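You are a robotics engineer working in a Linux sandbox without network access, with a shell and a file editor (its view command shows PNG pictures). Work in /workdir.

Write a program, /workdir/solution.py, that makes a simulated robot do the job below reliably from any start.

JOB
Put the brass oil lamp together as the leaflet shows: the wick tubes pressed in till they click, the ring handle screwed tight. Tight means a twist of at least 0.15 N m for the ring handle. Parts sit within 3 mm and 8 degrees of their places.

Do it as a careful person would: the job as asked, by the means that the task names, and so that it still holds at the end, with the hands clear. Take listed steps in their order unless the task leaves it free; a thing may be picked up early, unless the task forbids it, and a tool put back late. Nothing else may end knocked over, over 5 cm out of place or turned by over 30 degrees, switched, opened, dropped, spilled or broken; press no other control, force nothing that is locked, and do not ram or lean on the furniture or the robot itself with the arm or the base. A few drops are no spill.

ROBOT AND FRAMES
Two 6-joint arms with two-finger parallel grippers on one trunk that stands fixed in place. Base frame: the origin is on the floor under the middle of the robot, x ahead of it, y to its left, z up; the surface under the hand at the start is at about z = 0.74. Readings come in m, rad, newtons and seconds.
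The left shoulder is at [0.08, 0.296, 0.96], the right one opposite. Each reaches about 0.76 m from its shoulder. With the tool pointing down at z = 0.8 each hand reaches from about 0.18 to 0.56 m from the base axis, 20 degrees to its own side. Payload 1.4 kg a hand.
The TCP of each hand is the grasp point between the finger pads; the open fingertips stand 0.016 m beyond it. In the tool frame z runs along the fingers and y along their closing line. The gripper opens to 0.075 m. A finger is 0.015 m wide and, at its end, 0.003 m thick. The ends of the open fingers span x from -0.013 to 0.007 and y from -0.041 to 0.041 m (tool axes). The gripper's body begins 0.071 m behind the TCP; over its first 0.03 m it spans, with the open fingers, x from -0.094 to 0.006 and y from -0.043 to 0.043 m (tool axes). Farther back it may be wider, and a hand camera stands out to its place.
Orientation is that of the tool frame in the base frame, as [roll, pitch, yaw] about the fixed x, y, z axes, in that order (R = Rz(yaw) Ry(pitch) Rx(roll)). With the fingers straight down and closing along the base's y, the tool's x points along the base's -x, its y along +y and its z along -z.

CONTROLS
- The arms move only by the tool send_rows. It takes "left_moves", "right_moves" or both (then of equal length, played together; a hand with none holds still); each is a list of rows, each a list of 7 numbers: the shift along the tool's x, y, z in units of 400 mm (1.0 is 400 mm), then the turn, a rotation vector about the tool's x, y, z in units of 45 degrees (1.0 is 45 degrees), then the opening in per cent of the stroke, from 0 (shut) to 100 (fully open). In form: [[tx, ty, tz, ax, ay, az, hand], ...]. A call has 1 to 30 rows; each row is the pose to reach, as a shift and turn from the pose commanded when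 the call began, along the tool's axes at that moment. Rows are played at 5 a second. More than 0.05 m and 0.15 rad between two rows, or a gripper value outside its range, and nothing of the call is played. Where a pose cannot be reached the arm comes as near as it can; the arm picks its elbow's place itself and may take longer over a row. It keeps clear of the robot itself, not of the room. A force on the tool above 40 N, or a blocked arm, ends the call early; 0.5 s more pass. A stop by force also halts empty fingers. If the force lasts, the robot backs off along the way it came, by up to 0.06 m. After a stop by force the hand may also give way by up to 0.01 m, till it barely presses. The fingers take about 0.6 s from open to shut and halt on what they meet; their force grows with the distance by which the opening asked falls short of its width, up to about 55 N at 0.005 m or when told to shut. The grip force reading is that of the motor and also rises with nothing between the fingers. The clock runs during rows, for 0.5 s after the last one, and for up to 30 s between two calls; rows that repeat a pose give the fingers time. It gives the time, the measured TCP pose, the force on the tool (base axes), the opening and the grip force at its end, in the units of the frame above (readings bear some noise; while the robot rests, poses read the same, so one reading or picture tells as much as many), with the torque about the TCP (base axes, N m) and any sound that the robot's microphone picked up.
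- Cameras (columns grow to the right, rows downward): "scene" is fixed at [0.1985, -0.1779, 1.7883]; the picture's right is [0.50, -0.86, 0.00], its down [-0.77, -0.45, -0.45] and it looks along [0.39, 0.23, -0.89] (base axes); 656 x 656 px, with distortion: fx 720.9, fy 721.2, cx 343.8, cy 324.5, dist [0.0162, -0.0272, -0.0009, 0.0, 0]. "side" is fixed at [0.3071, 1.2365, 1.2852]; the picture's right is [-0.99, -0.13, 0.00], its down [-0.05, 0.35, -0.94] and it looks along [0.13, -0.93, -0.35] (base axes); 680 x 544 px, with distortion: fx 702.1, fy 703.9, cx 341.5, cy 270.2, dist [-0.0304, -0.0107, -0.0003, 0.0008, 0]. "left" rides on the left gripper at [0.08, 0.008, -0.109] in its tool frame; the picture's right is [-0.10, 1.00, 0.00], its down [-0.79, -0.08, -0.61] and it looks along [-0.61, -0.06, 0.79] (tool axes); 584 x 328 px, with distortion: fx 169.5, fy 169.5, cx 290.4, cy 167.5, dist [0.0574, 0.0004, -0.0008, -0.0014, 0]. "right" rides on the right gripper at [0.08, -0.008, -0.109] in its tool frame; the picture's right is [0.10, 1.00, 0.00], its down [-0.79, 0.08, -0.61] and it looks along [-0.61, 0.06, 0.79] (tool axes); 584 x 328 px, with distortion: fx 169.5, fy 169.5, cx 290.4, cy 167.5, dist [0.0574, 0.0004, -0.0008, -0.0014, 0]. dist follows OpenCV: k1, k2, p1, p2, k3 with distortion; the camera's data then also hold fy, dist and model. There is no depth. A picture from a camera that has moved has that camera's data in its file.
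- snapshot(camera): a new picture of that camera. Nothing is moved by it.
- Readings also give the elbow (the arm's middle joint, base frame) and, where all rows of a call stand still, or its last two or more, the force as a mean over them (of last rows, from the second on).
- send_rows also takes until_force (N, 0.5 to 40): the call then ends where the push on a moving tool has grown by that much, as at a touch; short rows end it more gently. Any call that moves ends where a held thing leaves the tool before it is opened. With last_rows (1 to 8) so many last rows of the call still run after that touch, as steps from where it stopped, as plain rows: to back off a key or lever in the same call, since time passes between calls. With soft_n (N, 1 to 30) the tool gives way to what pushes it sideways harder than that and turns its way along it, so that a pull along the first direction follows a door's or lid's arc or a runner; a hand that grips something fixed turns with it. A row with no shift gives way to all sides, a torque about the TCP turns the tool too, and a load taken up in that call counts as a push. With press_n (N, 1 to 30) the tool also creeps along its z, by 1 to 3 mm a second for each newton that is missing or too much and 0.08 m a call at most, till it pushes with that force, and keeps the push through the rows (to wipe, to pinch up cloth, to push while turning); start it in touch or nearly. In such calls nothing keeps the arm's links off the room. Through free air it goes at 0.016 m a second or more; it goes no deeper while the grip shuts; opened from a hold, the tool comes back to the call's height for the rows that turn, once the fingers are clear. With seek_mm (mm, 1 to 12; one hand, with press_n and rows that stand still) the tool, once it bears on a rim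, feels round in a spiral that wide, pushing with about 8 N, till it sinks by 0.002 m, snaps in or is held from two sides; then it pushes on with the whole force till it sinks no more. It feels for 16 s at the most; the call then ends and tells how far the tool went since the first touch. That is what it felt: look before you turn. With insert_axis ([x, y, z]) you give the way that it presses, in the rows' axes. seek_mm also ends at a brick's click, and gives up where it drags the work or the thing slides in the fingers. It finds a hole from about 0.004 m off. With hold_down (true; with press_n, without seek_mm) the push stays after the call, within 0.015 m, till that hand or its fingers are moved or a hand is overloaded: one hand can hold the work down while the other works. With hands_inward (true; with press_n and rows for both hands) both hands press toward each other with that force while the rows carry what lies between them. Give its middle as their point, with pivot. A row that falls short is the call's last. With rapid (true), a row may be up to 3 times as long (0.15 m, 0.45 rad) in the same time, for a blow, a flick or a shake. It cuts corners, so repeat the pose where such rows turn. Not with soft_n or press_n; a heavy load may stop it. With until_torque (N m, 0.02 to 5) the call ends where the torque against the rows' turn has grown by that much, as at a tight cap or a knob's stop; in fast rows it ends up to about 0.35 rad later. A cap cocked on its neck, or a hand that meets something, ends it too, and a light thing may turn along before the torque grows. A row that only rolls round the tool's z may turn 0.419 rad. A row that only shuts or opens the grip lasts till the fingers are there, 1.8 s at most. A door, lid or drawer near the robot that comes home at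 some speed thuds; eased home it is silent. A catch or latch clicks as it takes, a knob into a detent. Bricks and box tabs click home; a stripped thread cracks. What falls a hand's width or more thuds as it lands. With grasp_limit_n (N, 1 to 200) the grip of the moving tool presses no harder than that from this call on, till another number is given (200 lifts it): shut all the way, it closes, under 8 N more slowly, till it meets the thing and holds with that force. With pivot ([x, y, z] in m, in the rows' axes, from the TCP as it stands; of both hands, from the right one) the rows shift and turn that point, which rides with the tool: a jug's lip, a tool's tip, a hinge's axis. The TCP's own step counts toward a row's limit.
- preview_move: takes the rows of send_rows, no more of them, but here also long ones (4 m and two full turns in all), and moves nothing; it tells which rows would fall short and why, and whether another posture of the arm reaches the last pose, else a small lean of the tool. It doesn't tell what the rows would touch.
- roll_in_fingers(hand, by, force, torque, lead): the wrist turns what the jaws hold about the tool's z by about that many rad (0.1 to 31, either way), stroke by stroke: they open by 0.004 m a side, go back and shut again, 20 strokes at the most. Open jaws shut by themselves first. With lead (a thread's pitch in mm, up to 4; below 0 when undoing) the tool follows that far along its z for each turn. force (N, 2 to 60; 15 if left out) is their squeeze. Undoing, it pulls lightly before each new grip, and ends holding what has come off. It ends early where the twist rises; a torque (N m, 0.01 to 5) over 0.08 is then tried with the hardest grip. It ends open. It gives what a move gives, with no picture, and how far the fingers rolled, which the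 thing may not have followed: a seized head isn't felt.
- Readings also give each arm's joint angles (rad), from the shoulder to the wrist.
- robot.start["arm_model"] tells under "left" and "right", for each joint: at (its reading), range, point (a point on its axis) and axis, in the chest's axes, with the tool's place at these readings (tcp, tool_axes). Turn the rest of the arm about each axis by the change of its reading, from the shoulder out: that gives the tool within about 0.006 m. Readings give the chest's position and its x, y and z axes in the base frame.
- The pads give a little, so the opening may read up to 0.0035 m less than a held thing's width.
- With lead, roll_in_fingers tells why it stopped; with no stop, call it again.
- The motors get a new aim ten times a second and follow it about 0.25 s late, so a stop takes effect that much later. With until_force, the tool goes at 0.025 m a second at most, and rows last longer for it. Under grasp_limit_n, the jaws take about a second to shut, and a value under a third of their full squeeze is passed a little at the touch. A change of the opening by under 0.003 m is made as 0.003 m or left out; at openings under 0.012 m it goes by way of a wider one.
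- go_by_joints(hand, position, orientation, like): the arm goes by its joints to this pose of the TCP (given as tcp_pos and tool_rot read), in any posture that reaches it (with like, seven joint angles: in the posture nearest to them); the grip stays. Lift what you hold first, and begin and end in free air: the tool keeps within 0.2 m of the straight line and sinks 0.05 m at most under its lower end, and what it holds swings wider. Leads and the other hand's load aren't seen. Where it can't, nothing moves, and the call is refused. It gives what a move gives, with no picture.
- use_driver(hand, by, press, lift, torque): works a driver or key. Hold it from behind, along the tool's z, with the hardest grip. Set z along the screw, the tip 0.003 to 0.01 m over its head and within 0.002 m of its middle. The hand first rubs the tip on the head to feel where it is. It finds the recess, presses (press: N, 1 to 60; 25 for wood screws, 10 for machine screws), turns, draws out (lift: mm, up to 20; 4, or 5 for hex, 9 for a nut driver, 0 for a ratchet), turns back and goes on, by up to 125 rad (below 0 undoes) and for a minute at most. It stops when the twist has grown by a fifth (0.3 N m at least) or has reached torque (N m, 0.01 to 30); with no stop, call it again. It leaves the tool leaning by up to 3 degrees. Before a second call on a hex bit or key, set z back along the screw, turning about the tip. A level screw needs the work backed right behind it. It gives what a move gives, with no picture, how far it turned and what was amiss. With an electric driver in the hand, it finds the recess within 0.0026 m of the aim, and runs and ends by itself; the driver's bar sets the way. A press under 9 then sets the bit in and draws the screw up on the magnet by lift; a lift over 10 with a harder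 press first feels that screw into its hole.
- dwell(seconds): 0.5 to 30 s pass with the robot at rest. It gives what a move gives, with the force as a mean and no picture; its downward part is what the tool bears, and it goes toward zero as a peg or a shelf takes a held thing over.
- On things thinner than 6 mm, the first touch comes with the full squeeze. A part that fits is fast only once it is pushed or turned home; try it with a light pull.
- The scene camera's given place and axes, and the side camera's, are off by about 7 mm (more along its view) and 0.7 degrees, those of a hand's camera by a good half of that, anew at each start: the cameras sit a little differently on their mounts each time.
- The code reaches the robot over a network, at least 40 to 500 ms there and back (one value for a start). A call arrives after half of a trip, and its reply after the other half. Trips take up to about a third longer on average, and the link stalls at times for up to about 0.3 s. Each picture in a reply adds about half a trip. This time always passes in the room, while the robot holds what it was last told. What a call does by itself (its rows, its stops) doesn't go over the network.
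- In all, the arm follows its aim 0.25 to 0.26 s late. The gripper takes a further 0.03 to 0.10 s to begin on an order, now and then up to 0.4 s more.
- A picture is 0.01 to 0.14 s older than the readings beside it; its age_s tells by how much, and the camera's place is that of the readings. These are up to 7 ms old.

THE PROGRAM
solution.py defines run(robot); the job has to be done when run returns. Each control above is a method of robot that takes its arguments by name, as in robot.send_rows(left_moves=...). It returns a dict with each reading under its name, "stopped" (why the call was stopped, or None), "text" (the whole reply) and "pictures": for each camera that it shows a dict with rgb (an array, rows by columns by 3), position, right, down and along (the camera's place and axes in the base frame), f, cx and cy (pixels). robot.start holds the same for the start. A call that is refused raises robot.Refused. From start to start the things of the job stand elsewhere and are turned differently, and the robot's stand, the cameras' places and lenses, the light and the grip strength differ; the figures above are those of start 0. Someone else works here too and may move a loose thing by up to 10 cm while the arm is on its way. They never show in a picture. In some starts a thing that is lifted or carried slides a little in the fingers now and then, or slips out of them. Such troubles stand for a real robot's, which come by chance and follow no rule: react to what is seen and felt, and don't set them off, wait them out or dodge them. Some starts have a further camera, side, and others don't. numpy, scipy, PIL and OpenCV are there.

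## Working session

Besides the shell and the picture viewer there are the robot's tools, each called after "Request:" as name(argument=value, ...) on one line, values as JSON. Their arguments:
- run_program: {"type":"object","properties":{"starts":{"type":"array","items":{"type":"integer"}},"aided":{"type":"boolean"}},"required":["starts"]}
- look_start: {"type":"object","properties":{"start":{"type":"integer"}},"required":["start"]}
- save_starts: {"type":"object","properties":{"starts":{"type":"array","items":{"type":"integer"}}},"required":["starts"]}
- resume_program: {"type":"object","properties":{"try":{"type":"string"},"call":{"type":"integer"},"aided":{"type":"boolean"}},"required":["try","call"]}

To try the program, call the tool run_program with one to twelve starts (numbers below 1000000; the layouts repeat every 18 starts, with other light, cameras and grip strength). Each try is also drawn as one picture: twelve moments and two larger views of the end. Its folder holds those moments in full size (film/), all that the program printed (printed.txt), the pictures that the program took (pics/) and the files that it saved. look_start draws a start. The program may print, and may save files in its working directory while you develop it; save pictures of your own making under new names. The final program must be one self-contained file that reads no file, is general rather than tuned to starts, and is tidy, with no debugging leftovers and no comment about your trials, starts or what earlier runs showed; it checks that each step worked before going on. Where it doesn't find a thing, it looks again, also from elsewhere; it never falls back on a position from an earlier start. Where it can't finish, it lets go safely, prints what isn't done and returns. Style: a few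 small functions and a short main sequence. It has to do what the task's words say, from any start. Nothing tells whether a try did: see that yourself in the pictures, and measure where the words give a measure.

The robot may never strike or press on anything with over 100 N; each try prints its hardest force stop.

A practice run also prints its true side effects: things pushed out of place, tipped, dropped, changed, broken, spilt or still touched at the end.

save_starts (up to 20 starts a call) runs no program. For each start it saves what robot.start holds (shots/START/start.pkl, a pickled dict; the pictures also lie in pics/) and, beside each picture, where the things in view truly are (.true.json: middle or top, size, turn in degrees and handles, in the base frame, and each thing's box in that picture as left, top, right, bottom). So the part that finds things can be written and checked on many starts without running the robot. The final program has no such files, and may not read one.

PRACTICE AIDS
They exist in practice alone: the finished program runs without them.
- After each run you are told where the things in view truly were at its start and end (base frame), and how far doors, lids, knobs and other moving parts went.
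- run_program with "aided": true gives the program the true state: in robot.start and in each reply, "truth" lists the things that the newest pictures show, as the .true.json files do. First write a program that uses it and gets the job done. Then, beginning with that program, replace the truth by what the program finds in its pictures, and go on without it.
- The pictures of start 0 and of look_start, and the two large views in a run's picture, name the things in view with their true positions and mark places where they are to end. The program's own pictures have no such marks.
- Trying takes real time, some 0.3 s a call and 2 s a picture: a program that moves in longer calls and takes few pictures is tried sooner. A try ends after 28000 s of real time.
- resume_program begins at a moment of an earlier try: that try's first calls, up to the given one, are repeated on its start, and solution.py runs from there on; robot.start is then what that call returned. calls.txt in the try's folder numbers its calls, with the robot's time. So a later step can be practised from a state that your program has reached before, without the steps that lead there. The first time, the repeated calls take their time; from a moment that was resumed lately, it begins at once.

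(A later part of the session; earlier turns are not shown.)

Request:
run_program(starts=[0], aided=true)

```text
start 0: the program ran to its end; ended at 9 s after 12 calls; force stops 0; side effects: none; picture: runs/002_start0/film.png
truly, at the start (base frame, m): lamp foot middle [0.352, 0.259, 0.837], turned -109.0 degrees; lamp stem middle [0.57, 0.231, 0.775], turned 56.0 degrees; oil font middle [0.558, 0.369, 0.768], turned 93.0 degrees; font cover middle [0.554, 0.088, 0.753], turned 105.0 degrees; wick tube middle [0.654, -0.034, 0.749], turned 53.0 degrees; wick tube middle [0.491, 0.151, 0.749], turned -164.0 degrees; wick tube middle [0.455, -0.15, 0.749], turned -99.0 degrees; ring handle middle [0.603, -0.353, 0.756], turned -51.0 degrees
truly, at the end (base frame, m): lamp foot middle [0.352, 0.259, 0.837], turned -109.0 degrees; lamp stem middle [0.57, 0.231, 0.775], turned 56.0 degrees; oil font middle [0.558, 0.369, 0.768], turned 93.0 degrees; font cover middle [0.554, 0.088, 0.753], turned 105.0 degrees; wick tube middle [0.654, -0.034, 0.749], turned 53.0 degrees; wick tube middle [0.491, 0.151, 0.749], turned -164.0 degrees; wick tube middle [0.455, -0.15, 0.749], turned -99.0 degrees; ring handle middle [0.603, -0.353, 0.756], turned -51.0 degrees
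right_elbow: [0.1481, -0.2031, 1.1989]
chest position: [0.0001, -0.0, 0.96]
chest axes: [[1.0, 0.0001, 0.0], [-0.0001, 1.0, 0.0], [0.0, 0.0, 1.0]]
time: 5.1
left_tcp_pos: [0.2502, 0.4506, 0.9995]
left_tool_rot: [3.138, -0.005, 3.138]
left_wrist_force: [-0.1, -1.0, -0.2]
left_moment: [0.05, 0.05, 0.0]
left_grip_width: 0.0751
left_grasp_force: 0.0
left_joint angles: [-0.567, 0.028, 0.0, 1.721, 1.396, 1.578, -0.571]
left_elbow: [0.0829, 0.3149, 1.224]
right_tcp_pos: [0.2522, -0.4529, 0.9999]
right_tool_rot: [-3.126, 0.002, 3.14]
right_wrist_force: [2.2, -0.4, 0.5]
right_moment: [-0.07, -0.01, -0.05]
right_grip_width: 0.0751
right_grasp_force: 0.1
right_joint angles: [-0.567, 0.028, 0.0, 1.719, 1.384, 1.583, -0.565]
right_elbow: [0.083, -0.3151, 1.224]
chest position: [0.0001, -0.0, 0.96]
chest axes: [[1.0, -0.0001, 0.0], [0.0001, 1.0, 0.0], [0.0, 0.0, 1.0]]
time: 6.7
left_tcp_pos: [0.2502, 0.4507, 0.9995]
left_tool_rot: [3.138, -0.005, 3.14]
left_wrist_force: [0.3, -1.4, 0.3]
left_mean force: [0.29, -0.25, -0.31]
left_moment: [0.05, 0.0, 0.0]
left_grip_width: 0.0751
left_grasp_force: 0.1
left_joint angles: [-0.567, 0.028, 0.0, 1.721, 1.396, 1.576, -0.571]
left_elbow: [0.0829, 0.3149, 1.224]
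right_tcp_pos: [0.2522, -0.4528, 0.9999]
right_tool_rot: [-3.126, 0.002, 3.14]
right_wrist_force: [1.9, -0.4, 1.3]
right_mean force: [1.95, -0.7, 0.92]
right_moment: [-0.06, 0.01, -0.03]
right_grip_width: 0.0751
right_grasp_force: 0.1
right_joint angles: [-0.567, 0.028, 0.0, 1.719, 1.386, 1.583, -0.565]
right_elbow: [0.083, -0.3151, 1.224]
chest position: [0.0001, -0.0, 0.96]
chest axes: [[1.0, 0.0, 0.0], [0.0, 1.0, 0.0], [0.0, 0.0, 1.0]]
time: 8.7
left_tcp_pos: [0.25, 0.4506, 0.9995]
left_tool_rot: [3.138, -0.007, 3.14]
left_wrist_force: [-0.2, -0.3, -0.1]
left_mean force: [0.26, -0.48, -0.27]
left_moment: [0.05, -0.01, -0.01]
left_grip_width: 0.0
left_grasp_force: 39.4
left_joint angles: [-0.569, 0.028, 0.0, 1.721, 1.396, 1.576, -0.571]
left_elbow: [0.0829, 0.3149, 1.224]
right_tcp_pos: [0.2521, -0.4527, 0.9999]
right_tool_rot: [-3.126, 0.002, 3.14]
right_wrist_force: [3.1, -0.4, 0.6]
right_mean force: [1.76, -0.62, 0.71]
right_moment: [-0.04, 0.01, -0.04]
right_grip_width: 0.0751
right_grasp_force: 0.0
right_joint angles: [-0.567, 0.028, 0.0, 1.719, 1.386, 1.583, -0.565]
right_elbow: [0.083, -0.3151, 1.224]
left joints allow a turn about the tool's z of: [1.396, -2.793]
chest position: [0.0001, -0.0, 0.96]
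chest axes: [[1.0, 0.0, 0.0], [0.0, 1.0, 0.0], [0.0, 0.0, 1.0]]
```

```bash
cd /workdir; ls -R runs | head -50; cat runs/002_start0/calls.txt; grep -v -E "^(left_|right_|chest)" runs/002_start0/printed.txt | cut -c1-900
```

```text
runs:
002_start0

runs/002_start0:
calls.txt
film
film.png
pics
printed.txt
solution.py

runs/002_start0/film:
00_0s.png
01_0s.png
02_5s.png
03_5s.png
04_5s.png
05_5s.png
06_7s.png
07_7s.png
08_7s.png
09_7s.png
10_9s.png
11_9s.png

runs/002_start0/pics:
000_left.json
000_left.png
000_right.json
000_right.png
000_scene.json
000_scene.png
000_side.json
000_side.png
003_left.json
003_left.png
009_scene.json
009_scene.png
010_left.json
010_left.png
012_left.json
012_left.png
013_side.json
013_side.png
1 0.8 s send_rows
2 1.7 s send_rows
3 1.8 s snapshot
4 2.0 s preview_move
5 3.3 s go_by_joints
6 5.1 s go_by_joints
7 6.7 s dwell
8 6.8 s snapshot
9 7.0 s snapshot
10 8.7 s send_rows
11 8.9 s snapshot
12 9.0 s snapshot
/workdir/runs/002_start0 True ['Refused', 'start']
dict_keys(['stopped', 'text', 'time', 'left_tcp_pos', 'left_tool_rot', 'left_wrist_force', 'left_moment', 'left_grip_width', 'left_grasp_force', 'left_joint angles', 'left_elbow', 'right_tcp_pos', 'right_tool_rot', 'right_wrist_force', 'right_moment', 'right_grip_width', 'right_grasp_force', 'right_joint angles', 'right_elbow', 'chest position', 'chest axes', 'truth', 'pictures', 'arm_model'])
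0.2323596477508545 dict_keys(['stopped', 'text', 'time', 'left_tcp_pos', 'left_tool_rot', 'left_wrist_force', 'left_moment', 'left_grip_width', 'left_grasp_force', 'left_joint angles', 'left_elbow', 'right_tcp_pos', 'right_tool_rot', 'right_wrist_force', 'right_moment', 'right_grip_width', 'right_grasp_force', 'right_joint angles', 'right_elbow', "left joints allow a turn about the tool's z of", 'chest position', 'chest axes', 'truth', 'pictures']) []
time: 0.8
left joints allow a turn about the tool's z of: [2.269, -1.92]
0.21593356132507324 []
time: 1.7
left hand out of reach, approached as far as the arm can: row 1 (row 1: joint 4 at its end (1 is at the shoulder); short by 0.013 m and 0.0 rad)
left joints allow a turn about the tool's z of: [2.443, -1.92]
right joints allow a turn about the tool's z of: [1.222, -0.175]
0.3502814769744873 dict_keys(['stopped', 'text', 'taken', 'truth', 'pictures']) ['left']
taken
[{'name': 'lamp foot', 'centre': [0.352, 0.259, 0.837], 'size': [0.114, 0.114, 0.194], 'yaw': -109.0, 'tilt': 0, 'foot_top_z': [0.74, 0.934]}, {'name': 'lamp stem', 'centre': [0.57, 0.231, 0.775], 'size': [0.031, 0.031, 0.07], 'yaw': 56.0, 'tilt': 0, 'foot_top_z': [0.74, 0.81]}, {'name': 'oil font', 'centre': [0.558, 0.369, 0.768], 'size': [0.123, 0.109, 0.056], 'yaw': 93.0, 'tilt': 0, 'foot_top_z': [0.74, 0.796]}, {'name': 'font cover', 'centre': [0.554, 0.088, 0.753], 'size': [0.05, 0.05, 0.025], 'yaw': 105.0, 'tilt': 0, 'foot_top_z': [0.74, 0.765]}, {'name': 'wick tube', 'centre': [0.654, -0.034, 0.749], 'size': [0.018, 0.018, 0.038], 'yaw': 53.0, 'tilt': 90, 'foot_top_z': [0.74, 0.758]}, {'name': 'wick tube', 'centre': [0.491, 0.151, 0.749], 'size': [0.018, 0.018, 0.038], 'yaw': -164.0, 'tilt': 90, 'foot_top_z': [0.74, 0.758]}, {'name': 'wick tube', 'centre':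 [0.455, -0.15, 0.749], '
dict_keys(['stopped', 'text', 'left hand would fall short', 'truth', 'pictures']) left hand would fall short: row 1, 2 (row 1: joint 4 at its end (1 is at the shoulder); short by 0.18 m and 0.0 rad; no clear posture reaches the last pose from here)
dict_keys(['stopped', 'text', 'time', 'left_tcp_pos', 'left_tool_rot', 'left_wrist_force', 'left_moment', 'left_grip_width', 'left_grasp_force', 'left_joint angles', 'left_elbow', 'right_tcp_pos', 'right_tool_rot', 'right_wrist_force', 'right_moment', 'right_grip_width', 'right_grasp_force', 'right_joint angles', 'right_elbow', 'chest position', 'chest axes', 'truth', 'pictures']) time: 3.3
time: 5.1
time: 6.7
time: 8.7
left joints allow a turn about the tool's z of: [1.396, -2.793]
```

```bash
cd /workdir; sed -n 1,50p runs/002_start0/printed.txt | cut -c1-200 | grep -E "tcp|rot|joint"; python - <<'E'
import cv2,numpy as np
p='runs/002_start0/pics/'
a=[cv2.imread(p+n+'.png') for n in('010_left','012_left')]
cv2.imwrite('tmp/a.png',cv2.resize(np.vstack(a),None,fx=2,fy=2,interpolation=cv2.INTER_CUBIC))
a=cv2.imread(p+'009_scene.png');b=cv2.imread(p+'013_side.png');b=cv2.copyMakeBorder(b,0,112,0,0,0)
cv2.imwrite('tmp/b.png',np.hstack([a,b]))
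E
```

```text
dict_keys(['stopped', 'text', 'time', 'left_tcp_pos', 'left_tool_rot', 'left_wrist_force', 'left_moment', 'left_grip_width', 'left_grasp_force', 'left_joint angles', 'left_elbow', 'right_tcp_pos', 'ri
0.2323596477508545 dict_keys(['stopped', 'text', 'time', 'left_tcp_pos', 'left_tool_rot', 'left_wrist_force', 'left_moment', 'left_grip_width', 'left_grasp_force', 'left_joint angles', 'left_elbow', '
left_tcp_pos: [0.3139, 0.2398, 1.0027]
left_tool_rot: [-3.137, 0.0, 3.141]
left_joint angles: [0.197, 0.122, 0.0, 1.606, 1.414, 1.566, 0.197]
right_tcp_pos: [0.2735, -0.0199, 0.9658]
right_tool_rot: [-3.137, 0.007, -3.141]
right_joint angles: [0.831, 0.421, 0.0, 1.368, 1.351, 1.58, 0.831]
left joints allow a turn about the tool's z of: [2.269, -1.92]
left_tcp_pos: [0.3166, 0.2386, 1.0337]
left_tool_rot: [-3.131, 0.026, 3.14]
left_joint angles: [0.199, 0.127, 0.0, 1.471, 1.515, 1.566, 0.197]
left hand out of reach, approached as far as the arm can: row 1 (row 1: joint 4 at its end (1 is at the shoulder); short by 0.013 m and 0.0 rad)
right_tcp_pos: [0.2735, -0.0192, 1.0084]
right_tool_rot: [3.14, 0.014, -3.14]
right_joint angles: [0.833, 0.435, 0.0, 1.176, 1.518, 1.58, 0.831]
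left joints allow a turn about the tool's z of: [2.443, -1.92]
right joints allow a turn about the tool's z of: [1.222, -0.175]
dict_keys(['stopped', 'text', 'left hand would fall short', 'truth', 'pictures']) left hand would fall short: row 1, 2 (row 1: joint 4 at its end (1 is at the shoulder); short by 0.18 m and 0.0 rad; n
```

View /workdir/tmp/a.png

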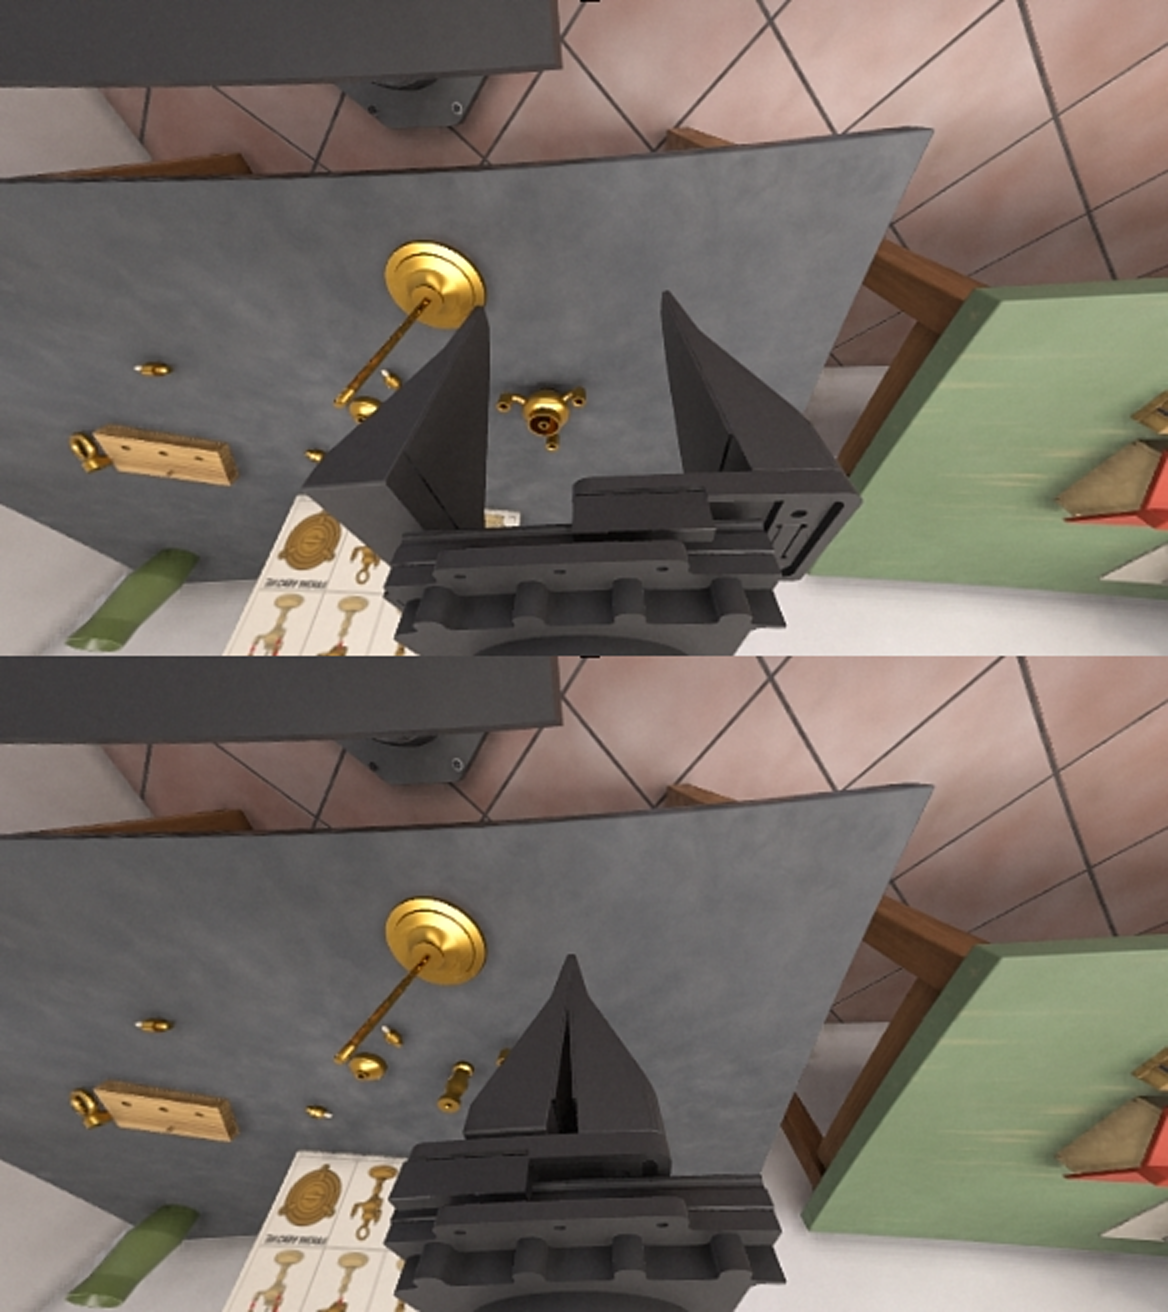

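View /workdir/tmp/b.png

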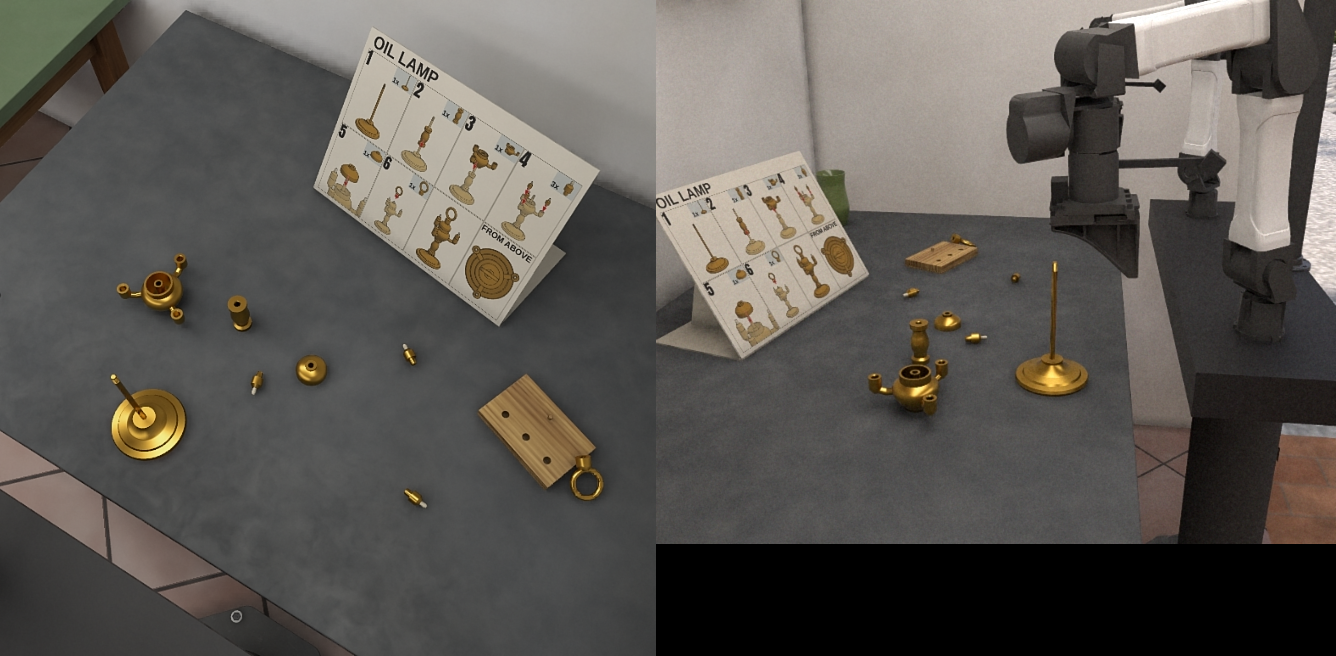

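```bash
cd /workdir; cat > tmp/k0.py <<'E'
import pickle,numpy as np
from scipy.spatial.transform import Rotation as Ro
np.set_printoptions(precision=4,suppress=True,linewidth=150)
for s in (0,3,7):
  d=pickle.load(open(f'shots/{s}/start.pkl','rb'))
  print(d['chest position'],d['chest axes'])
  for h in('left','right'):
    m=d['arm_model'][h]
    P=np.array(m['point']);A=np.array(m['axis']);at=np.array(m['at']);t=np.array(m['tcp']);X=np.array(m['tool_axes'])
    tgt=np.array([0,0,0,np.pi/2,np.pi/2,np.pi/2,0])
    for i in range(7):
        if i==2: continue
        R=Ro.from_rotvec(A[i]/np.linalg.norm(A[i])*(tgt[i]-at[i])).as_matrix()
        for j in range(i+1,7):
            P[j]=P[i]+R@(P[j]-P[i]);A[j]=R@A[j]
        t=P[i]+R@(t-P[i]);X=X@R.T
    print(s,h);print(np.hstack([P,A])[[0,1,3,4,5,6]]);print(t,X.ravel())
    p=d['pictures'][h];R=Ro.from_euler('xyz',d[h+'_tool_rot']).as_matrix()
    print('cam',R.T@(p['position']-d[h+'_tcp_pos']),R.T@p['right'],R.T@p['down'],R.T@p['along'],p['cx'],p['cy'],p['dist'])
E
python tmp/k0.py; python - <<'E'
import pickle
for s in range(18):
    d=pickle.load(open(f'shots/{s}/start.pkl','rb'))
    print(s,[(c,p['f'],p['cx'],p['cy'],list(p['dist'][:2].round(3).tolist())) for c,p in d['pictures'].items() if c!='side'], d['pictures']['side']['position'])
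E
```

```text
[0.0001, -0.0, 0.96] [[1.0, -0.0004, 0.0], [0.0004, 1.0, 0.0], [0.0, 0.0, 1.0]]
0 left
[[ 0.06    0.3    -0.0409  0.      0.     -1.    ]
 [ 0.08    0.3     0.     -0.      1.      0.    ]
 [ 0.08    0.3     0.2641 -0.      1.     -0.    ]
 [ 0.325   0.2999  0.324  -0.      1.     -0.    ]
 [ 0.3645  0.3     0.25    1.      0.      0.    ]
 [ 0.325   0.3     0.2147  0.     -0.0001  1.    ]]
[0.281  0.3    0.0837] [-1.      0.      0.      0.0001  1.      0.     -0.      0.0001 -1.    ]
cam [ 0.0807  0.0081 -0.1104] [-0.0971  0.9953 -0.0014] [-0.7867 -0.0776 -0.6125] [-0.6097 -0.0584  0.7905] 290.4 167.5 [ 0.0574  0.0004 -0.0008 -0.0014  0.    ]
0 right
[[ 0.06   -0.3    -0.0409  0.      0.      1.    ]
 [ 0.08   -0.3    -0.     -0.0001  1.      0.    ]
 [ 0.08   -0.3     0.264  -0.0001  1.      0.    ]
 [ 0.325  -0.3     0.3239 -0.0001  1.     -0.    ]
 [ 0.3645 -0.3     0.2499 -1.     -0.0001  0.0002]
 [ 0.325  -0.3     0.2146 -0.0002  0.0001 -1.    ]]
[ 0.2809 -0.3     0.0836] [-1.     -0.0001  0.0002 -0.0001  1.      0.0001 -0.0002  0.0001 -1.    ]
cam [ 0.081  -0.0077 -0.1079] [ 0.0975  0.9953 -0.0012] [-0.7865  0.0763 -0.613 ] [-0.61    0.0606  0.79  ] 290.4 167.5 [ 0.0574  0.0004 -0.0008 -0.0014  0.    ]
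[-0.0001, 0.0002, 0.9598] [[1.0, -0.0004, 0.0], [0.0004, 1.0, 0.0], [0.0, 0.0, 1.0]]
3 left
[[ 0.06    0.3    -0.0409  0.      0.     -1.    ]
 [ 0.08    0.3    -0.      0.0001  1.      0.    ]
 [ 0.08    0.3     0.264   0.0001  1.      0.    ]
 [ 0.325   0.2999  0.3239  0.0001  1.      0.    ]
 [ 0.3645  0.3     0.25    1.     -0.0001 -0.0002]
 [ 0.325   0.3     0.2146  0.0002  0.      1.    ]]
[0.281  0.3    0.0837] [-1.      0.0001  0.0002 -0.      1.     -0.     -0.0002 -0.     -1.    ]
cam [ 0.0803  0.0081 -0.1098] [-0.098   0.9953  0.0003] [-0.7858 -0.0772 -0.6136] [-0.6107 -0.0604  0.7895] 290.4 167.5 [ 0.0574  0.0004 -0.0008 -0.0014  0.    ]
3 right
[[ 0.06   -0.3    -0.0409  0.      0.      1.    ]
 [ 0.08   -0.3     0.     -0.      1.      0.    ]
 [ 0.08   -0.3     0.264  -0.      1.      0.    ]
 [ 0.325  -0.3     0.324  -0.      1.      0.    ]
 [ 0.3645 -0.3     0.25   -1.      0.      0.0001]
 [ 0.325  -0.3     0.2147 -0.0002  0.     -1.    ]]
[ 0.2809 -0.3     0.0837] [-1.     -0.      0.0002  0.      1.      0.0001 -0.0002  0.     -1.    ]
cam [ 0.0802 -0.0077 -0.1085] [0.098  0.9952 0.0009] [-0.7865  0.0781 -0.6127] [-0.6098  0.0594  0.7904] 290.4 167.5 [ 0.0574  0.0004 -0.0008 -0.0014  0.    ]
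[0.0001, -0.0001, 0.9601] [[1.0, 0.0, 0.0], [0.0, 1.0, 0.0], [0.0, 0.0, 1.0]]
7 left
[[ 0.06    0.3    -0.0409  0.      0.     -1.    ]
 [ 0.08    0.3     0.      0.0001  1.      0.    ]
 [ 0.08    0.3     0.264   0.0001  1.     -0.    ]
 [ 0.3249  0.3     0.324   0.0001  1.     -0.    ]
 [ 0.3644  0.3     0.25    1.     -0.      0.    ]
 [ 0.3249  0.3     0.2147 -0.      0.0001  1.    ]]
[0.2809 0.2999 0.0837] [-1.      0.0001 -0.      0.0001  1.     -0.      0.     -0.0001 -1.    ]
cam [ 0.0799  0.0075 -0.1102] [-0.0965  0.9954 -0.0026] [-0.7869 -0.078  -0.6121] [-0.6095 -0.0571  0.7907] 290.4 167.5 [ 0.0574  0.0004 -0.0008 -0.0014  0.    ]
7 right
[[ 0.06   -0.3    -0.0409  0.      0.      1.    ]
 [ 0.08   -0.2999  0.     -0.      1.      0.    ]
 [ 0.08   -0.3     0.264  -0.      1.     -0.    ]
 [ 0.325  -0.3     0.324  -0.      1.     -0.    ]
 [ 0.3645 -0.3     0.2501 -1.     -0.     -0.    ]
 [ 0.325  -0.2999  0.2147  0.      0.0001 -1.    ]]
[ 0.281  -0.3     0.0837] [-1.     -0.0001 -0.     -0.0001  1.      0.0001  0.      0.0001 -1.    ]
cam [ 0.0798 -0.0079 -0.1086] [ 0.0962  0.9954 -0.0022] [-0.7865  0.0747 -0.6131] [-0.6101  0.0606  0.7901] 290.4 167.5 [ 0.0574  0.0004 -0.0008 -0.0014  0.    ]
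0 [('scene', 720.9, 343.8, 324.5, [0.016, -0.027]), ('right', 169.5, 290.4, 167.5, [0.057, 0.0]), ('left', 169.5, 290.4, 167.5, [0.057, 0.0])] [0.3071 1.2365 1.2852]
1 [('scene', 688.9, 343.8, 324.5, [0.016, -0.027]), ('right', 169.5, 290.4, 167.5, [0.057, 0.0]), ('left', 169.5, 290.4, 167.5, [0.057, 0.0])] [0.1107 0.7361 1.0909]
2 [('scene', 912.2, 343.8, 324.5, [0.016, -0.027]), ('right', 169.5, 290.4, 167.5, [0.057, 0.0]), ('left', 169.5, 290.4, 167.5, [0.057, 0.0])] [0.4094 0.7327 1.0905]
3 [('scene', 545.5, 343.8, 324.5, [0.016, -0.027]), ('right', 169.5, 290.4, 167.5, [0.057, 0.0]), ('left', 169.5, 290.4, 167.5, [0.057, 0.0])] [-0.0844  0.6515  1.1526]
4 [('scene', 599.7, 343.8, 324.5, [0.016, -0.027]), ('right', 169.5, 290.4, 167.5, [0.057, 0.0]), ('left', 169.5, 290.4, 167.5, [0.057, 0.0])] [0.2106 0.8296 1.1566]
5 [('scene', 781.1, 343.8, 324.5, [0.016, -0.027]), ('right', 169.5, 290.4, 167.5, [0.057, 0.0]), ('left', 169.5, 290.4, 167.5, [0.057, 0.0])] [0.068  0.7851 1.1217]
6 [('scene', 912.2, 343.8, 324.5, [0.016, -0.027]), ('right', 169.5, 290.4, 167.5, [0.057, 0.0]), ('left', 169.5, 290.4, 167.5, [0.057, 0.0])] [0.1038 0.9113 1.0836]
7 [('scene', 832.9, 343.8, 324.5, [0.016, -0.027]), ('right', 169.5, 290.4, 167.5, [0.057, 0.0]), ('left', 169.5, 290.4, 167.5, [0.057, 0.0])] [0.8115 0.6281 1.2163]
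8 [('scene', 816.6, 343.8, 324.5, [0.016, -0.027]), ('right', 169.5, 290.4, 167.5, [0.057, 0.0]), ('left', 169.5, 290.4, 167.5, [0.057, 0.0])] [0.0867 1.2003 1.1265]
9 [('scene', 769.4, 343.8, 324.5, [0.016, -0.027]), ('right', 169.5, 290.4, 167.5, [0.057, 0.0]), ('left', 169.5, 290.4, 167.5, [0.057, 0.0])] [-0.0135  0.8077  1.1819]
10 [('scene', 667.8, 343.8, 324.5, [0.016, -0.027]), ('right', 169.5, 290.4, 167.5, [0.057, 0.0]), ('left', 169.5, 290.4, 167.5, [0.057, 0.0])] [0.7764 1.1039 1.1429]
11 [('scene', 623.0, 343.8, 324.5, [0.016, -0.027]), ('right', 169.5, 290.4, 167.5, [0.057, 0.0]), ('left', 169.5, 290.4, 167.5, [0.057, 0.0])] [-0.2107  1.0204  1.2492]
12 [('scene', 556.2, 343.8, 324.5, [0.016, -0.027]), ('right', 169.5, 290.4, 167.5, [0.057, 0.0]), ('left', 169.5, 290.4, 167.5, [0.057, 0.0])] [0.1469 0.9255 1.0851]
13 [('scene', 684.9, 343.8, 324.5, [0.016, -0.027]), ('right', 169.5, 290.4, 167.5, [0.057, 0.0]), ('left', 169.5, 290.4, 167.5, [0.057, 0.0])] [0.5198 0.9027 1.0815]
14 [('scene', 683.8, 343.8, 324.5, [0.016, -0.027]), ('right', 169.5, 290.4, 167.5, [0.057, 0.0]), ('left', 169.5, 290.4, 167.5, [0.057, 0.0])] [0.9267 0.5755 1.2331]
15 [('scene', 641.2, 343.8, 324.5, [0.016, -0.027]), ('right', 169.5, 290.4, 167.5, [0.057, 0.0]), ('left', 169.5, 290.4, 167.5, [0.057, 0.0])] [0.2094 0.9307 1.1636]
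16 [('scene', 721.2, 343.8, 324.5, [0.016, -0.027]), ('right', 169.5, 290.4, 167.5, [0.057, 0.0]), ('left', 169.5, 290.4, 167.5, [0.057, 0.0])] [0.3412 0.647  1.2842]
17 [('scene', 695.1, 343.8, 324.5, [0.016, -0.027]), ('right', 169.5, 290.4, 167.5, [0.057, 0.0]), ('left', 169.5, 290.4, 167.5, [0.057, 0.0])] [0.2046 0.7286 1.0821]
```

```bash
mkdir -p /workdir/dev; cd /workdir/dev; cat > kin.py <<'E'
import numpy as np, pickle, cv2
from scipy.spatial.transform import Rotation as Ro
np.set_printoptions(precision=4,suppress=True,linewidth=170)
SIDE={'left':1,'right':-1}
R0=np.diag([-1.,1,-1])
def rot(v): return cv2.Rodrigues(np.asarray(v,float))[0]
def rvec(R): return Ro.from_matrix(R).as_rotvec()
def Rx(a): c,s=np.cos(a),np.sin(a); return np.array([[1,0,0],[0,c,-s],[0,s,c]])
def Ry(a): c,s=np.cos(a),np.sin(a); return np.array([[c,0,s],[0,1,0],[-s,0,c]])
def Rz(a): c,s=np.cos(a),np.sin(a); return np.array([[c,-s,0],[s,c,0],[0,0,1]])
def pose(R,p):
    T=np.eye(4);T[:3,:3]=R;T[:3,3]=p;return T
def inv(T): return pose(T[:3,:3].T,-T[:3,:3].T@T[:3,3])
UP,FORE,FA,WR=0.264,np.hypot(.245,.06),np.arctan2(.06,.245),0.074
TCPW=np.array([0.044,0,0.1663])
LO=np.array([-2.5,-1.536,0.035,-1.536,-1.536,-2.059]);HI=np.array([2.5,2.059,3.054,1.536,1.536,2.059])
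def chain(side,q):
    A=Rz(q[0]);b=np.array([.06,.3*side,.96]);s=b+A@[.02,0,0]
    e=s+A@Ry(q[1])@[0,0,UP];w=e+A@Ry(q[1]+q[2]-np.pi/2)@[.245,0,.06]
    P=A@Ry(q[1]+q[2]+q[3]-np.pi);W=w+P@[0,0,-WR]
    R=P@Rx(q[4])@Rz(q[5])@R0
    return pose(R,W+R@TCPW),np.array([b,s,e,w,W,W]),np.array([[0,0,1],A[:,1],A[:,1],A[:,1],P[:,0],-R[:,2]])
def fk(side,q): return chain(side,q)[0]
def jac(side,q):
    T,P,A=chain(side,q);return np.vstack([np.cross(A,T[:3,3]-P).T,A.T])
def ik(side,T,margin=0.0):
    R=T[:3,:3];W=T[:3,3]-R@TCPW-[.06,.3*side,.96]
    yaw=np.arctan2(W[1],W[0]);M=Rz(-yaw)@R@R0
    p=np.arctan2(M[0,2],M[2,2]);b=-np.arcsin(np.clip(M[1,2],-1,1));c=np.arctan2(M[1,0],M[1,1])
    x=np.hypot(W[0],W[1])-.02+WR*np.sin(p);z=W[2]+WR*np.cos(p);d=np.hypot(x,z)
    ce=(d*d-UP*UP-FORE*FORE)/(2*UP*FORE)
    if abs(ce)>1: return None
    e=np.arccos(ce);q1=np.arctan2(x,z)-np.arctan2(FORE*np.sin(e),UP+FORE*ce);q2=e+FA
    q=np.array([yaw,q1,q2,p+np.pi-q1-q2,b,c])
    if np.any(q<LO+margin) or np.any(q>HI-margin): return None
    return q
def joints(side,a): return np.array([-side*a[0],a[1],a[3],a[4],side*(a[5]-np.pi/2),side*a[6]])
def tcp(r,h): return pose(Ro.from_euler('xyz',r[h+'_tool_rot']).as_matrix(),r[h+'_tcp_pos'])
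def campose(p):
    R=np.array([p['right'],p['down'],p['along']]).T;u,_,v=np.linalg.svd(R);return pose(u@v,p['position'])
def camtool(side):
    R=np.array([[-0.097*side,0.9953,0],[-0.7865,-0.0767*side,-0.6127],[-0.61,-0.0595*side,0.7903]]).T
    u,_,v=np.linalg.svd(R);return pose(u@v,[0.08,0.008*side,-0.109])
def project(p,C,X):
    Y=(np.asarray(X)-C[:3,3])@C[:3,:3];x=Y[...,0]/Y[...,2];y=Y[...,1]/Y[...,2];r2=x*x+y*y
    k1,k2,p1,p2=p['dist'][:4];g=1+k1*r2+k2*r2*r2
    return np.stack([p['f']*(x*g+2*p1*x*y+p2*(r2+2*x*x))+p['cx'],p['fy']*(y*g+p1*(r2+2*y*y)+2*p2*x*y)+p['cy']],-1)
def tool_at(pos,yaw=0,tilt=0):
    "tilt>0: camera side up"
    return pose(Rz(yaw)@Ry(tilt)@R0,pos)
class Arm:
    def __init__(s,robot,h,log):
        s.robot=robot;s.h=h;s.side=SIDE[h];s.r=robot.start;s.cmd=tcp(s.r,h);s.grip=100;s.log=log
    def note(s,kind,r):
        s.r=r;s.log.append(dict(kind=kind,hand=s.h,cmd=s.cmd.copy(),grip=s.grip,r={k:v for k,v in r.items() if k!='pictures'}))
    @property
    def T(s): return tcp(s.r,s.h)
    @property
    def q(s): return joints(s.side,s.r[s.h+'_joint angles'])
    def rows(s,Ts,grip=None,**kw):
        if grip is not None:s.grip=grip
        for i in range(0,len(Ts),30):
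            I=inv(s.cmd);rows=[]
            for T in Ts[i:i+30]:
                D=I@T;rows.append([*(D[:3,3]/.4).tolist(),*(rvec(D[:3,:3])/(np.pi/4)).tolist(),s.grip])
            r=s.robot.send_rows(**{s.h+'_moves':rows},**kw);s.cmd=T.copy();s.note('rows',r)
            if r['stopped']: print('stopped',r['stopped']);break
        return r
    def line(s,T,grip=None,step=0.03,hold=0,**kw):
        A=s.cmd;d=T[:3,3]-A[:3,3];w=rvec(A[:3,:3].T@T[:3,:3]);n=int(max(np.linalg.norm(d)/step,np.linalg.norm(w)/0.12))+1
        return s.rows([pose(A[:3,:3]@rot(w*k/n),A[:3,3]+d*k/n) for k in range(1,n+1)]+[T]*hold,grip,**kw)
    def jmove(s,q,grip=None,hold=0):
        q0=ik(s.side,s.cmd,-1);n=1
        while True:
            Ts=[fk(s.side,q0+(q-q0)*k/n) for k in range(n+1)]
            if all(np.linalg.norm(a[:3,3]-b[:3,3])<.04 and np.linalg.norm(rvec(a[:3,:3].T@b[:3,:3]))<.13 for a,b in zip(Ts,Ts[1:])):break
            n+=1
        return s.rows(Ts[1:]+[Ts[-1]]*hold,grip)
    def go(s,T):
        r=s.robot.go_by_joints(hand=s.h,position=T[:3,3].tolist(),orientation=Ro.from_matrix(T[:3,:3]).as_euler('xyz').tolist());s.cmd=T.copy();s.note('go',r);return r
    def snap(s,cam=None,tag=''):
        r=s.robot.snapshot(camera=cam or s.h);p=r['pictures'][cam or s.h]
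        s.log.append(dict(kind='pic',tag=tag,hand=s.h,cam=cam or s.h,pic=p,cmd=s.cmd.copy(),grip=s.grip,r={k:v for k,v in s.r.items() if k!='pictures'},truth=r.get('truth')));return p
def thing(r,name): return [t for t in r['truth'] if t['name']==name]
E
cd ..; cat > tmp/k1.py <<'E'
import sys;sys.path.insert(0,'dev')
from kin import *
for s in (0,3,7):
  d=pickle.load(open(f'shots/{s}/start.pkl','rb'))
  for h,sd in SIDE.items():
    q=joints(sd,d[h+'_joint angles']);T=tcp(d,h)
    print(q,ik(sd,T)-q,fk(sd,q)[:3,3]-T[:3,3])
q=np.array([.3,.5,1.2,.4,.7,-1]);print(ik(1,fk(1,q)))
E
python tmp/k1.py
cat > solution.py <<'E'
import sys;sys.path.insert(0,'/workdir/dev')
from kin import *
def run(robot):
    log=[];L=Arm(robot,'left',log);R=Arm(robot,'right',log)
    R.go(tool_at([.25,-.45,1.0]))
    for arm,T in((L,tool_at([.40,.42,.93],0,0.0)),(R,tool_at([.5,-.2,.9],0,-0.5))):
        arm.go(T);q0=ik(arm.side,T)
        for j in range(6):
            seq=[.04,.03,.02,.015,.01,.005,0,-.005,-.01,-.02,-.04,-.03,-.02,-.01,0]
            out=[]
            for d in seq:
                q=q0.copy();q[j]+=d;arm.jmove(q)
                out.append((ik(arm.side,arm.T)-q0)[j])
            print(arm.h,j,(np.array(out)*1000).round(1))
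        print('cmd',np.array(seq)*1000)
        for k in range(4):
            r=robot.dwell(seconds=3);arm.note('dwell',r);print((ik(arm.side,arm.T)-q0)*1000,r[arm.h+'_mean force'])
    pickle.dump(log,open('log.pkl','wb'))
E
```

```text
[-0.202   0.122   1.749   1.262  -0.0048  0.201 ] [-0.0008  0.0003 -0.0006 -0.0012  0.0001  0.0002] [-0.0004  0.0003 -0.    ]
[ 0.833   0.421   1.368   1.351  -0.0092 -0.831 ] [-0.0017  0.0001  0.0001 -0.      0.0009  0.0003] [-0.0004  0.0003  0.    ]
[-0.25    0.188   1.674   1.279   0.0072  0.251 ] [-0.0001  0.0014 -0.0014  0.0022 -0.0008 -0.0003] [ 0.0002  0.0001 -0.    ]
[ 0.524   0.243   1.59    1.286  -0.0022 -0.524 ] [ 0.0003 -0.0009  0.0009 -0.0008  0.0008 -0.0008] [ 0.0002 -0.0002 -0.0001]
[-0.789   0.332   1.491   1.314   0.0052  0.785 ] [-0.0005 -0.0011 -0.0003 -0.0015  0.     -0.0011] [-0.0002  0.0004 -0.0004]
[-0.712   0.079   1.567   1.492  -0.0092  0.71  ] [ 0.0006  0.0012 -0.0005 -0.0009 -0.0014 -0.0002] [-0.0003  0.0003  0.0002]
[ 0.3  0.5  1.2  0.4  0.7 -1. ]
```

Request:
run_program(starts=[0,1])

```text
start 0: the program ran to its end; ended at 185 s after 191 calls; force stops 0; side effects: none; picture: runs/003_start0/film.png
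truly, at the start (base frame, m): lamp foot middle [0.352, 0.259, 0.837], turned -109.0 degrees; lamp stem middle [0.57, 0.231, 0.775], turned 56.0 degrees; oil font middle [0.558, 0.369, 0.768], turned 93.0 degrees; font cover middle [0.554, 0.088, 0.753], turned 105.0 degrees; wick tube middle [0.654, -0.034, 0.749], turned 53.0 degrees; wick tube middle [0.491, 0.151, 0.749], turned -164.0 degrees; wick tube middle [0.455, -0.15, 0.749], turned -99.0 degrees; ring handle middle [0.603, -0.353, 0.756], turned -51.0 degrees
truly, at the end (base frame, m): lamp foot middle [0.352, 0.259, 0.837], turned -109.0 degrees; lamp stem middle [0.57, 0.231, 0.775], turned 56.0 degrees; oil font middle [0.558, 0.369, 0.768], turned 93.0 degrees; font cover middle [0.554, 0.088, 0.753], turned 105.0 degrees; wick tube middle [0.654, -0.034, 0.749], turned 53.0 degrees; wick tube middle [0.491, 0.151, 0.749], turned -164.0 degrees; wick tube middle [0.455, -0.15, 0.749], turned -99.0 degrees; ring handle middle [0.603, -0.353, 0.756], turned -51.0 degrees; parts board middle [0.638, -0.26, 0.753], turned -113.0 degrees
left 0 [ 39.2  34.5  26.7  17.3  11.6   7.8   0.7  -2.9  -6.2 -19.2 -38.  -32.3 -24.2 -12.2  -1.1]
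left 1 [ 30.   30.5  29.8  29.6  20.1  19.6  16.    5.7   1.9  -5.4 -31.3 -31.1 -29.3 -21.5 -13.1]
left 2 [ 30.   31.6  20.8  15.   16.   11.1   6.8  -0.9  -6.3  -9.3 -32.1 -33.9 -28.9 -12.5   1.3]
left 3 [ 43.   31.7  23.7  22.7  12.3  14.6   4.    3.2  -5.4 -16.2 -29.8 -30.4 -19.9 -13.4  -2.9]
left 4 [ 39.1  33.4  28.7  26.2  18.9  15.4   9.7   4.    2.1 -11.7 -30.9 -29.4 -22.8 -14.1  -3.7]
left 5 [ 33.5  33.7  29.   21.2  22.   10.   10.5   3.8  -7.  -16.2 -34.5 -33.  -27.9 -14.1  -7. ]
cmd [ 40.  30.  20.  15.  10.   5.   0.  -5. -10. -20. -40. -30. -20. -10.   0.]
[-0.8795  0.8115  2.6544  0.1616  1.7868 -7.7111] [-1.25, -0.27, -0.5]
[-0.7161  1.3014  1.5116  0.8142  1.7874 -7.8745] [-1.29, -0.24, -0.66]
[-0.7901  1.6676  0.5568  1.403   1.7871 -7.8005] [-0.98, -0.28, -0.55]
[-0.5374 -0.2714  3.1501 -1.1559  1.1761 -8.0549] [-0.95, -0.39, -0.54]
right 0 [ 36.   30.6  22.5  17.6  10.3   8.7   0.6  -1.4  -6.8 -15.3 -39.8 -34.4 -25.2 -15.   -6.5]
right 1 [ 28.5  27.3  27.2  26.2  23.   18.   17.8   6.    5.5  -7.9 -24.5 -24.2 -24.8 -21.2 -16.3]
right 2 [ 35.6  34.9  22.4  15.2  12.1  11.3   7.3   6.   -2.7 -11.8 -35.7 -29.8 -25.4 -10.6   0.6]
right 3 [ 28.4  25.6  26.7  15.2  15.7  14.5   1.1   1.2 -10.1 -13.7 -27.9 -28.5 -22.2  -8.7  -3.1]
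right 4 [ 31.2  31.2  24.5  21.4  17.8  10.1   4.    0.8   1.  -18.4 -32.3 -33.2 -22.3 -19.4 -10.3]
right 5 [ 37.2  36.6  27.8  21.8  22.9  15.1   7.7   7.7   1.2 -14.3 -35.2 -34.4 -21.6 -18.5  -0.8]
cmd [ 40.  30.  20.  15.  10.   5.   0.  -5. -10. -20. -40. -30. -20. -10.   0.]
[-0.3114 -2.2122 -2.4016  1.6686 -0.6686 -0.7782] [0.12, -0.08, 0.06]
[-0.3114 -2.2122 -2.4016  1.6686 -0.6686 -0.7782] [-0.12, -0.04, 0.36]
[-0.0164 -2.3769 -1.7548  1.2173 -0.8075 -1.0403] [0.02, 0.02, 0.07]
[-0.0164 -2.3769 -1.7548  1.2173 -0.8075 -1.0403] [0.07, 0.14, 0.13]

start 1: the program ran to its end; ended at 172 s after 191 calls; force stops 0; side effects: none; picture: runs/003_start1/film.png
truly, at the start (base frame, m): lamp foot middle [0.458, 0.081, 0.837], turned -80.0 degrees; lamp stem middle [0.596, 0.273, 0.775], turned 33.0 degrees; oil font middle [0.397, 0.262, 0.768], turned 129.0 degrees; font cover middle [0.427, -0.355, 0.753], turned 78.0 degrees; wick tube middle [0.543, 0.018, 0.749], turned -91.0 degrees; wick tube middle [0.586, 0.061, 0.749], turned -60.0 degrees; wick tube middle [0.362, -0.148, 0.749], turned -141.0 degrees; ring handle middle [0.457, -0.139, 0.748], turned -133.0 degrees; parts board middle [0.541, -0.172, 0.753], turned -104.0 degrees
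truly, at the end (base frame, m): lamp foot middle [0.458, 0.081, 0.837], turned -80.0 degrees; lamp stem middle [0.596, 0.273, 0.775], turned 33.0 degrees; oil font middle [0.397, 0.262, 0.768], turned 129.0 degrees; font cover middle [0.427, -0.355, 0.753], turned 78.0 degrees; wick tube middle [0.543, 0.018, 0.749], turned -91.0 degrees; wick tube middle [0.586, 0.061, 0.749], turned -60.0 degrees; wick tube middle [0.362, -0.148, 0.749], turned -141.0 degrees; ring handle middle [0.457, -0.139, 0.748], turned -133.0 degrees; parts board middle [0.541, -0.172, 0.753], turned -104.0 degrees; leaflet middle [0.791, 0.096, 0.873], turned -74.0 degrees
left 0 [ 38.1  32.4  24.7  19.3  14.1   9.7   5.8   0.6  -3.9 -13.8 -35.9 -31.9 -23.6 -12.8  -4.8]
left 1 [ 23.9  24.4  25.4  23.4  23.1  22.8  14.1  10.3   5.6  -1.  -32.9 -31.5 -30.2 -20.7 -12.7]
left 2 [ 38.5  31.6  19.7  15.4  12.    5.8   3.7   3.2  -4.8 -17.1 -32.7 -29.5 -18.2 -11.2  -1.1]
left 3 [ 36.6  36.2  30.5  26.4  22.6  14.1   9.3  -0.2  -5.8 -15.  -31.4 -27.1 -17.1  -8.5   0.4]
left 4 [ 35.1  34.1  26.2  19.5  18.9  12.3  11.7   6.9   2.1 -11.6 -27.1 -25.2 -21.7 -16.4  -2.1]
left 5 [ 34.6  34.8  24.8  23.2  18.5  12.2   2.7   2.7  -2.6 -17.1 -36.2 -32.9 -27.6 -15.6  -5.6]
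cmd [ 40.  30.  20.  15.  10.   5.   0.  -5. -10. -20. -40. -30. -20. -10.   0.]
[ 0.3054 -1.8777  5.988  -2.0811  0.2197 -5.8974] [-0.4, -0.25, -0.11]
[ 0.5429 -1.7532  5.799  -2.0167  0.2202 -6.135 ] [-0.3, -0.04, -0.05]
[ 0.5429 -1.7532  5.799  -2.0167  0.2202 -6.135 ] [-0.38, -0.22, -0.02]
[ 0.5429 -1.7532  5.799  -2.0167  0.2202 -6.135 ] [-0.39, -0.02, -0.1]
right 0 [ 31.8  27.2  19.9  16.   11.1   6.    1.   -3.4  -8.1 -18.2 -38.  -32.4 -27.1 -14.5  -5.2]
right 1 [ 32.8  33.2  31.6  28.9  23.9  19.4  15.5  11.    4.   -6.3 -25.9 -24.1 -24.3 -21.1  -9.4]
right 2 [ 30.   30.   29.1  18.6  10.4  10.1   2.1  -0.5   0.3 -11.6 -32.3 -31.8 -22.5 -15.5  -7. ]
right 3 [ 30.6  30.3  20.1  23.1  14.3  13.4  11.6   1.9   1.2 -13.5 -25.8 -25.5 -21.4 -21.7  -8. ]
right 4 [ 33.9  33.3  24.2  17.   17.5  12.3   7.    1.2  -4.4 -12.8 -36.6 -33.5 -28.3 -17.1  -3.9]
right 5 [ 35.3  33.   26.4  20.5  13.4  13.4   7.    4.   -6.5 -13.2 -31.  -34.3 -25.4 -15.9  -8. ]
cmd [ 40.  30.  20.  15.  10.   5.   0.  -5. -10. -20. -40. -30. -20. -10.   0.]
[ 1.0693 -2.2259  1.8994  3.4853 -0.3476 -8.8603] [-0.19, -0.04, 0.08]
[ 1.0098 -1.8671  1.3754  3.6443 -0.32   -8.8073] [0.02, -0.1, 0.14]
[ 1.0098 -1.8671  1.3754  3.6443 -0.32   -8.8073] [-0.04, -0.06, 0.21]
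[ 1.246  -1.7713  1.2317  3.7168 -0.4299 -9.0178] [0.05, -0.04, 0.0]
```

```bash
cd /workdir; cat > solution.py <<'E'
import sys;sys.path.insert(0,'/workdir/dev')
from kin import *
def run(robot):
    log=[];L=Arm(robot,'left',log);R=Arm(robot,'right',log)
    st=robot.start
    R.go(tool_at([.25,-.45,1.0]))
    L.go(tool_at([.33,.62,1.0]));L.snap('side','g0')
    L.go(tool_at([.36,.58,1.0],np.pi/2));L.snap('side','g1')
    L.rows([L.cmd]*3,0);L.snap('side','g2');L.rows([L.cmd]*3,100)
    L.go(tool_at([.3,.5,1.0]));L.snap('scene','s')
    def view(arm,c,yaw,tilt,back,tag,dx=0):
        T=tool_at(c,yaw,tilt);T[:3,3]+=-T[:3,2]*back-T[:3,0]*dx
        q=ik(arm.side,T)
        if q is None: print('no',tag);return
        U=T.copy();U[2,3]=0.98
        if ik(arm.side,U) is None: print('noU',tag);return
        V=arm.cmd.copy();V[2,3]=0.98;arm.line(V);arm.jmove(ik(arm.side,U));arm.line(T,hold=1);arm.snap(tag=tag)
    g=lambda n,i=0:np.array(thing(st,n)[i]['centre'])
    for n in('oil font','lamp stem'):
        view(L,g(n)+[0,0,.04],0.3,-0.7,0.02,n,0.0)
        view(L,g(n)+[0,0,.06],0.0,0,0.0,n,0.03)
    V=L.cmd.copy();V[2,3]=0.98;L.line(V);L.go(tool_at([.3,.5,1.0]))
    for n,i in(('font cover',0),('wick tube',0),('wick tube',2),('ring handle',0)):
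        c=g(n,i);az=np.arctan2(c[1]+.3,c[0]-.06)
        view(R,c+[0,0,.045],az,-0.6,0.0,n,0.0)
        view(R,c+[0,0,.04],az,-0.25,0.0,n,0.03)
    pickle.dump(log,open('log.pkl','wb'))
E
```

```text
(no output)
```

Request:
run_program(starts=[0], aided=true)

```text
start 0: the program crashed; ended at 2 s after 2 calls; force stops 0; side effects: none; picture: runs/004_start0/film.png
truly, at the start (base frame, m): lamp foot middle [0.352, 0.259, 0.837], turned -109.0 degrees; lamp stem middle [0.57, 0.231, 0.775], turned 56.0 degrees; oil font middle [0.558, 0.369, 0.768], turned 93.0 degrees; font cover middle [0.554, 0.088, 0.753], turned 105.0 degrees; wick tube middle [0.654, -0.034, 0.749], turned 53.0 degrees; wick tube middle [0.491, 0.151, 0.749], turned -164.0 degrees; wick tube middle [0.455, -0.15, 0.749], turned -99.0 degrees; ring handle middle [0.603, -0.353, 0.756], turned -51.0 degrees
truly, at the end (base frame, m): lamp foot middle [0.352, 0.259, 0.837], turned -109.0 degrees; lamp stem middle [0.57, 0.231, 0.775], turned 56.0 degrees; oil font middle [0.558, 0.369, 0.768], turned 93.0 degrees; font cover middle [0.554, 0.088, 0.753], turned 105.0 degrees; wick tube middle [0.654, -0.034, 0.749], turned 53.0 degrees; wick tube middle [0.491, 0.151, 0.749], turned -164.0 degrees; wick tube middle [0.455, -0.15, 0.749], turned -99.0 degrees; ring handle middle [0.603, -0.353, 0.756], turned -51.0 degrees
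Traceback (most recent call last):
  File "solution.py", line 7, in run
    L.go(tool_at([.33,.62,1.0]));L.snap('side','g0')
    ~~~~^^^^^^^^^^^^^^^^^^^^^^^^
  File "/workdir/dev/kin.py", line 80, in go
    r=s.robot.go_by_joints(hand=s.h,position=T[:3,3].tolist(),orientation=Ro.from_matrix(T[:3,:3]).as_euler('xyz').tolist());s.cmd=T.copy();s.note('go',r);return r
Refused: it found no way there; nothing moved
```

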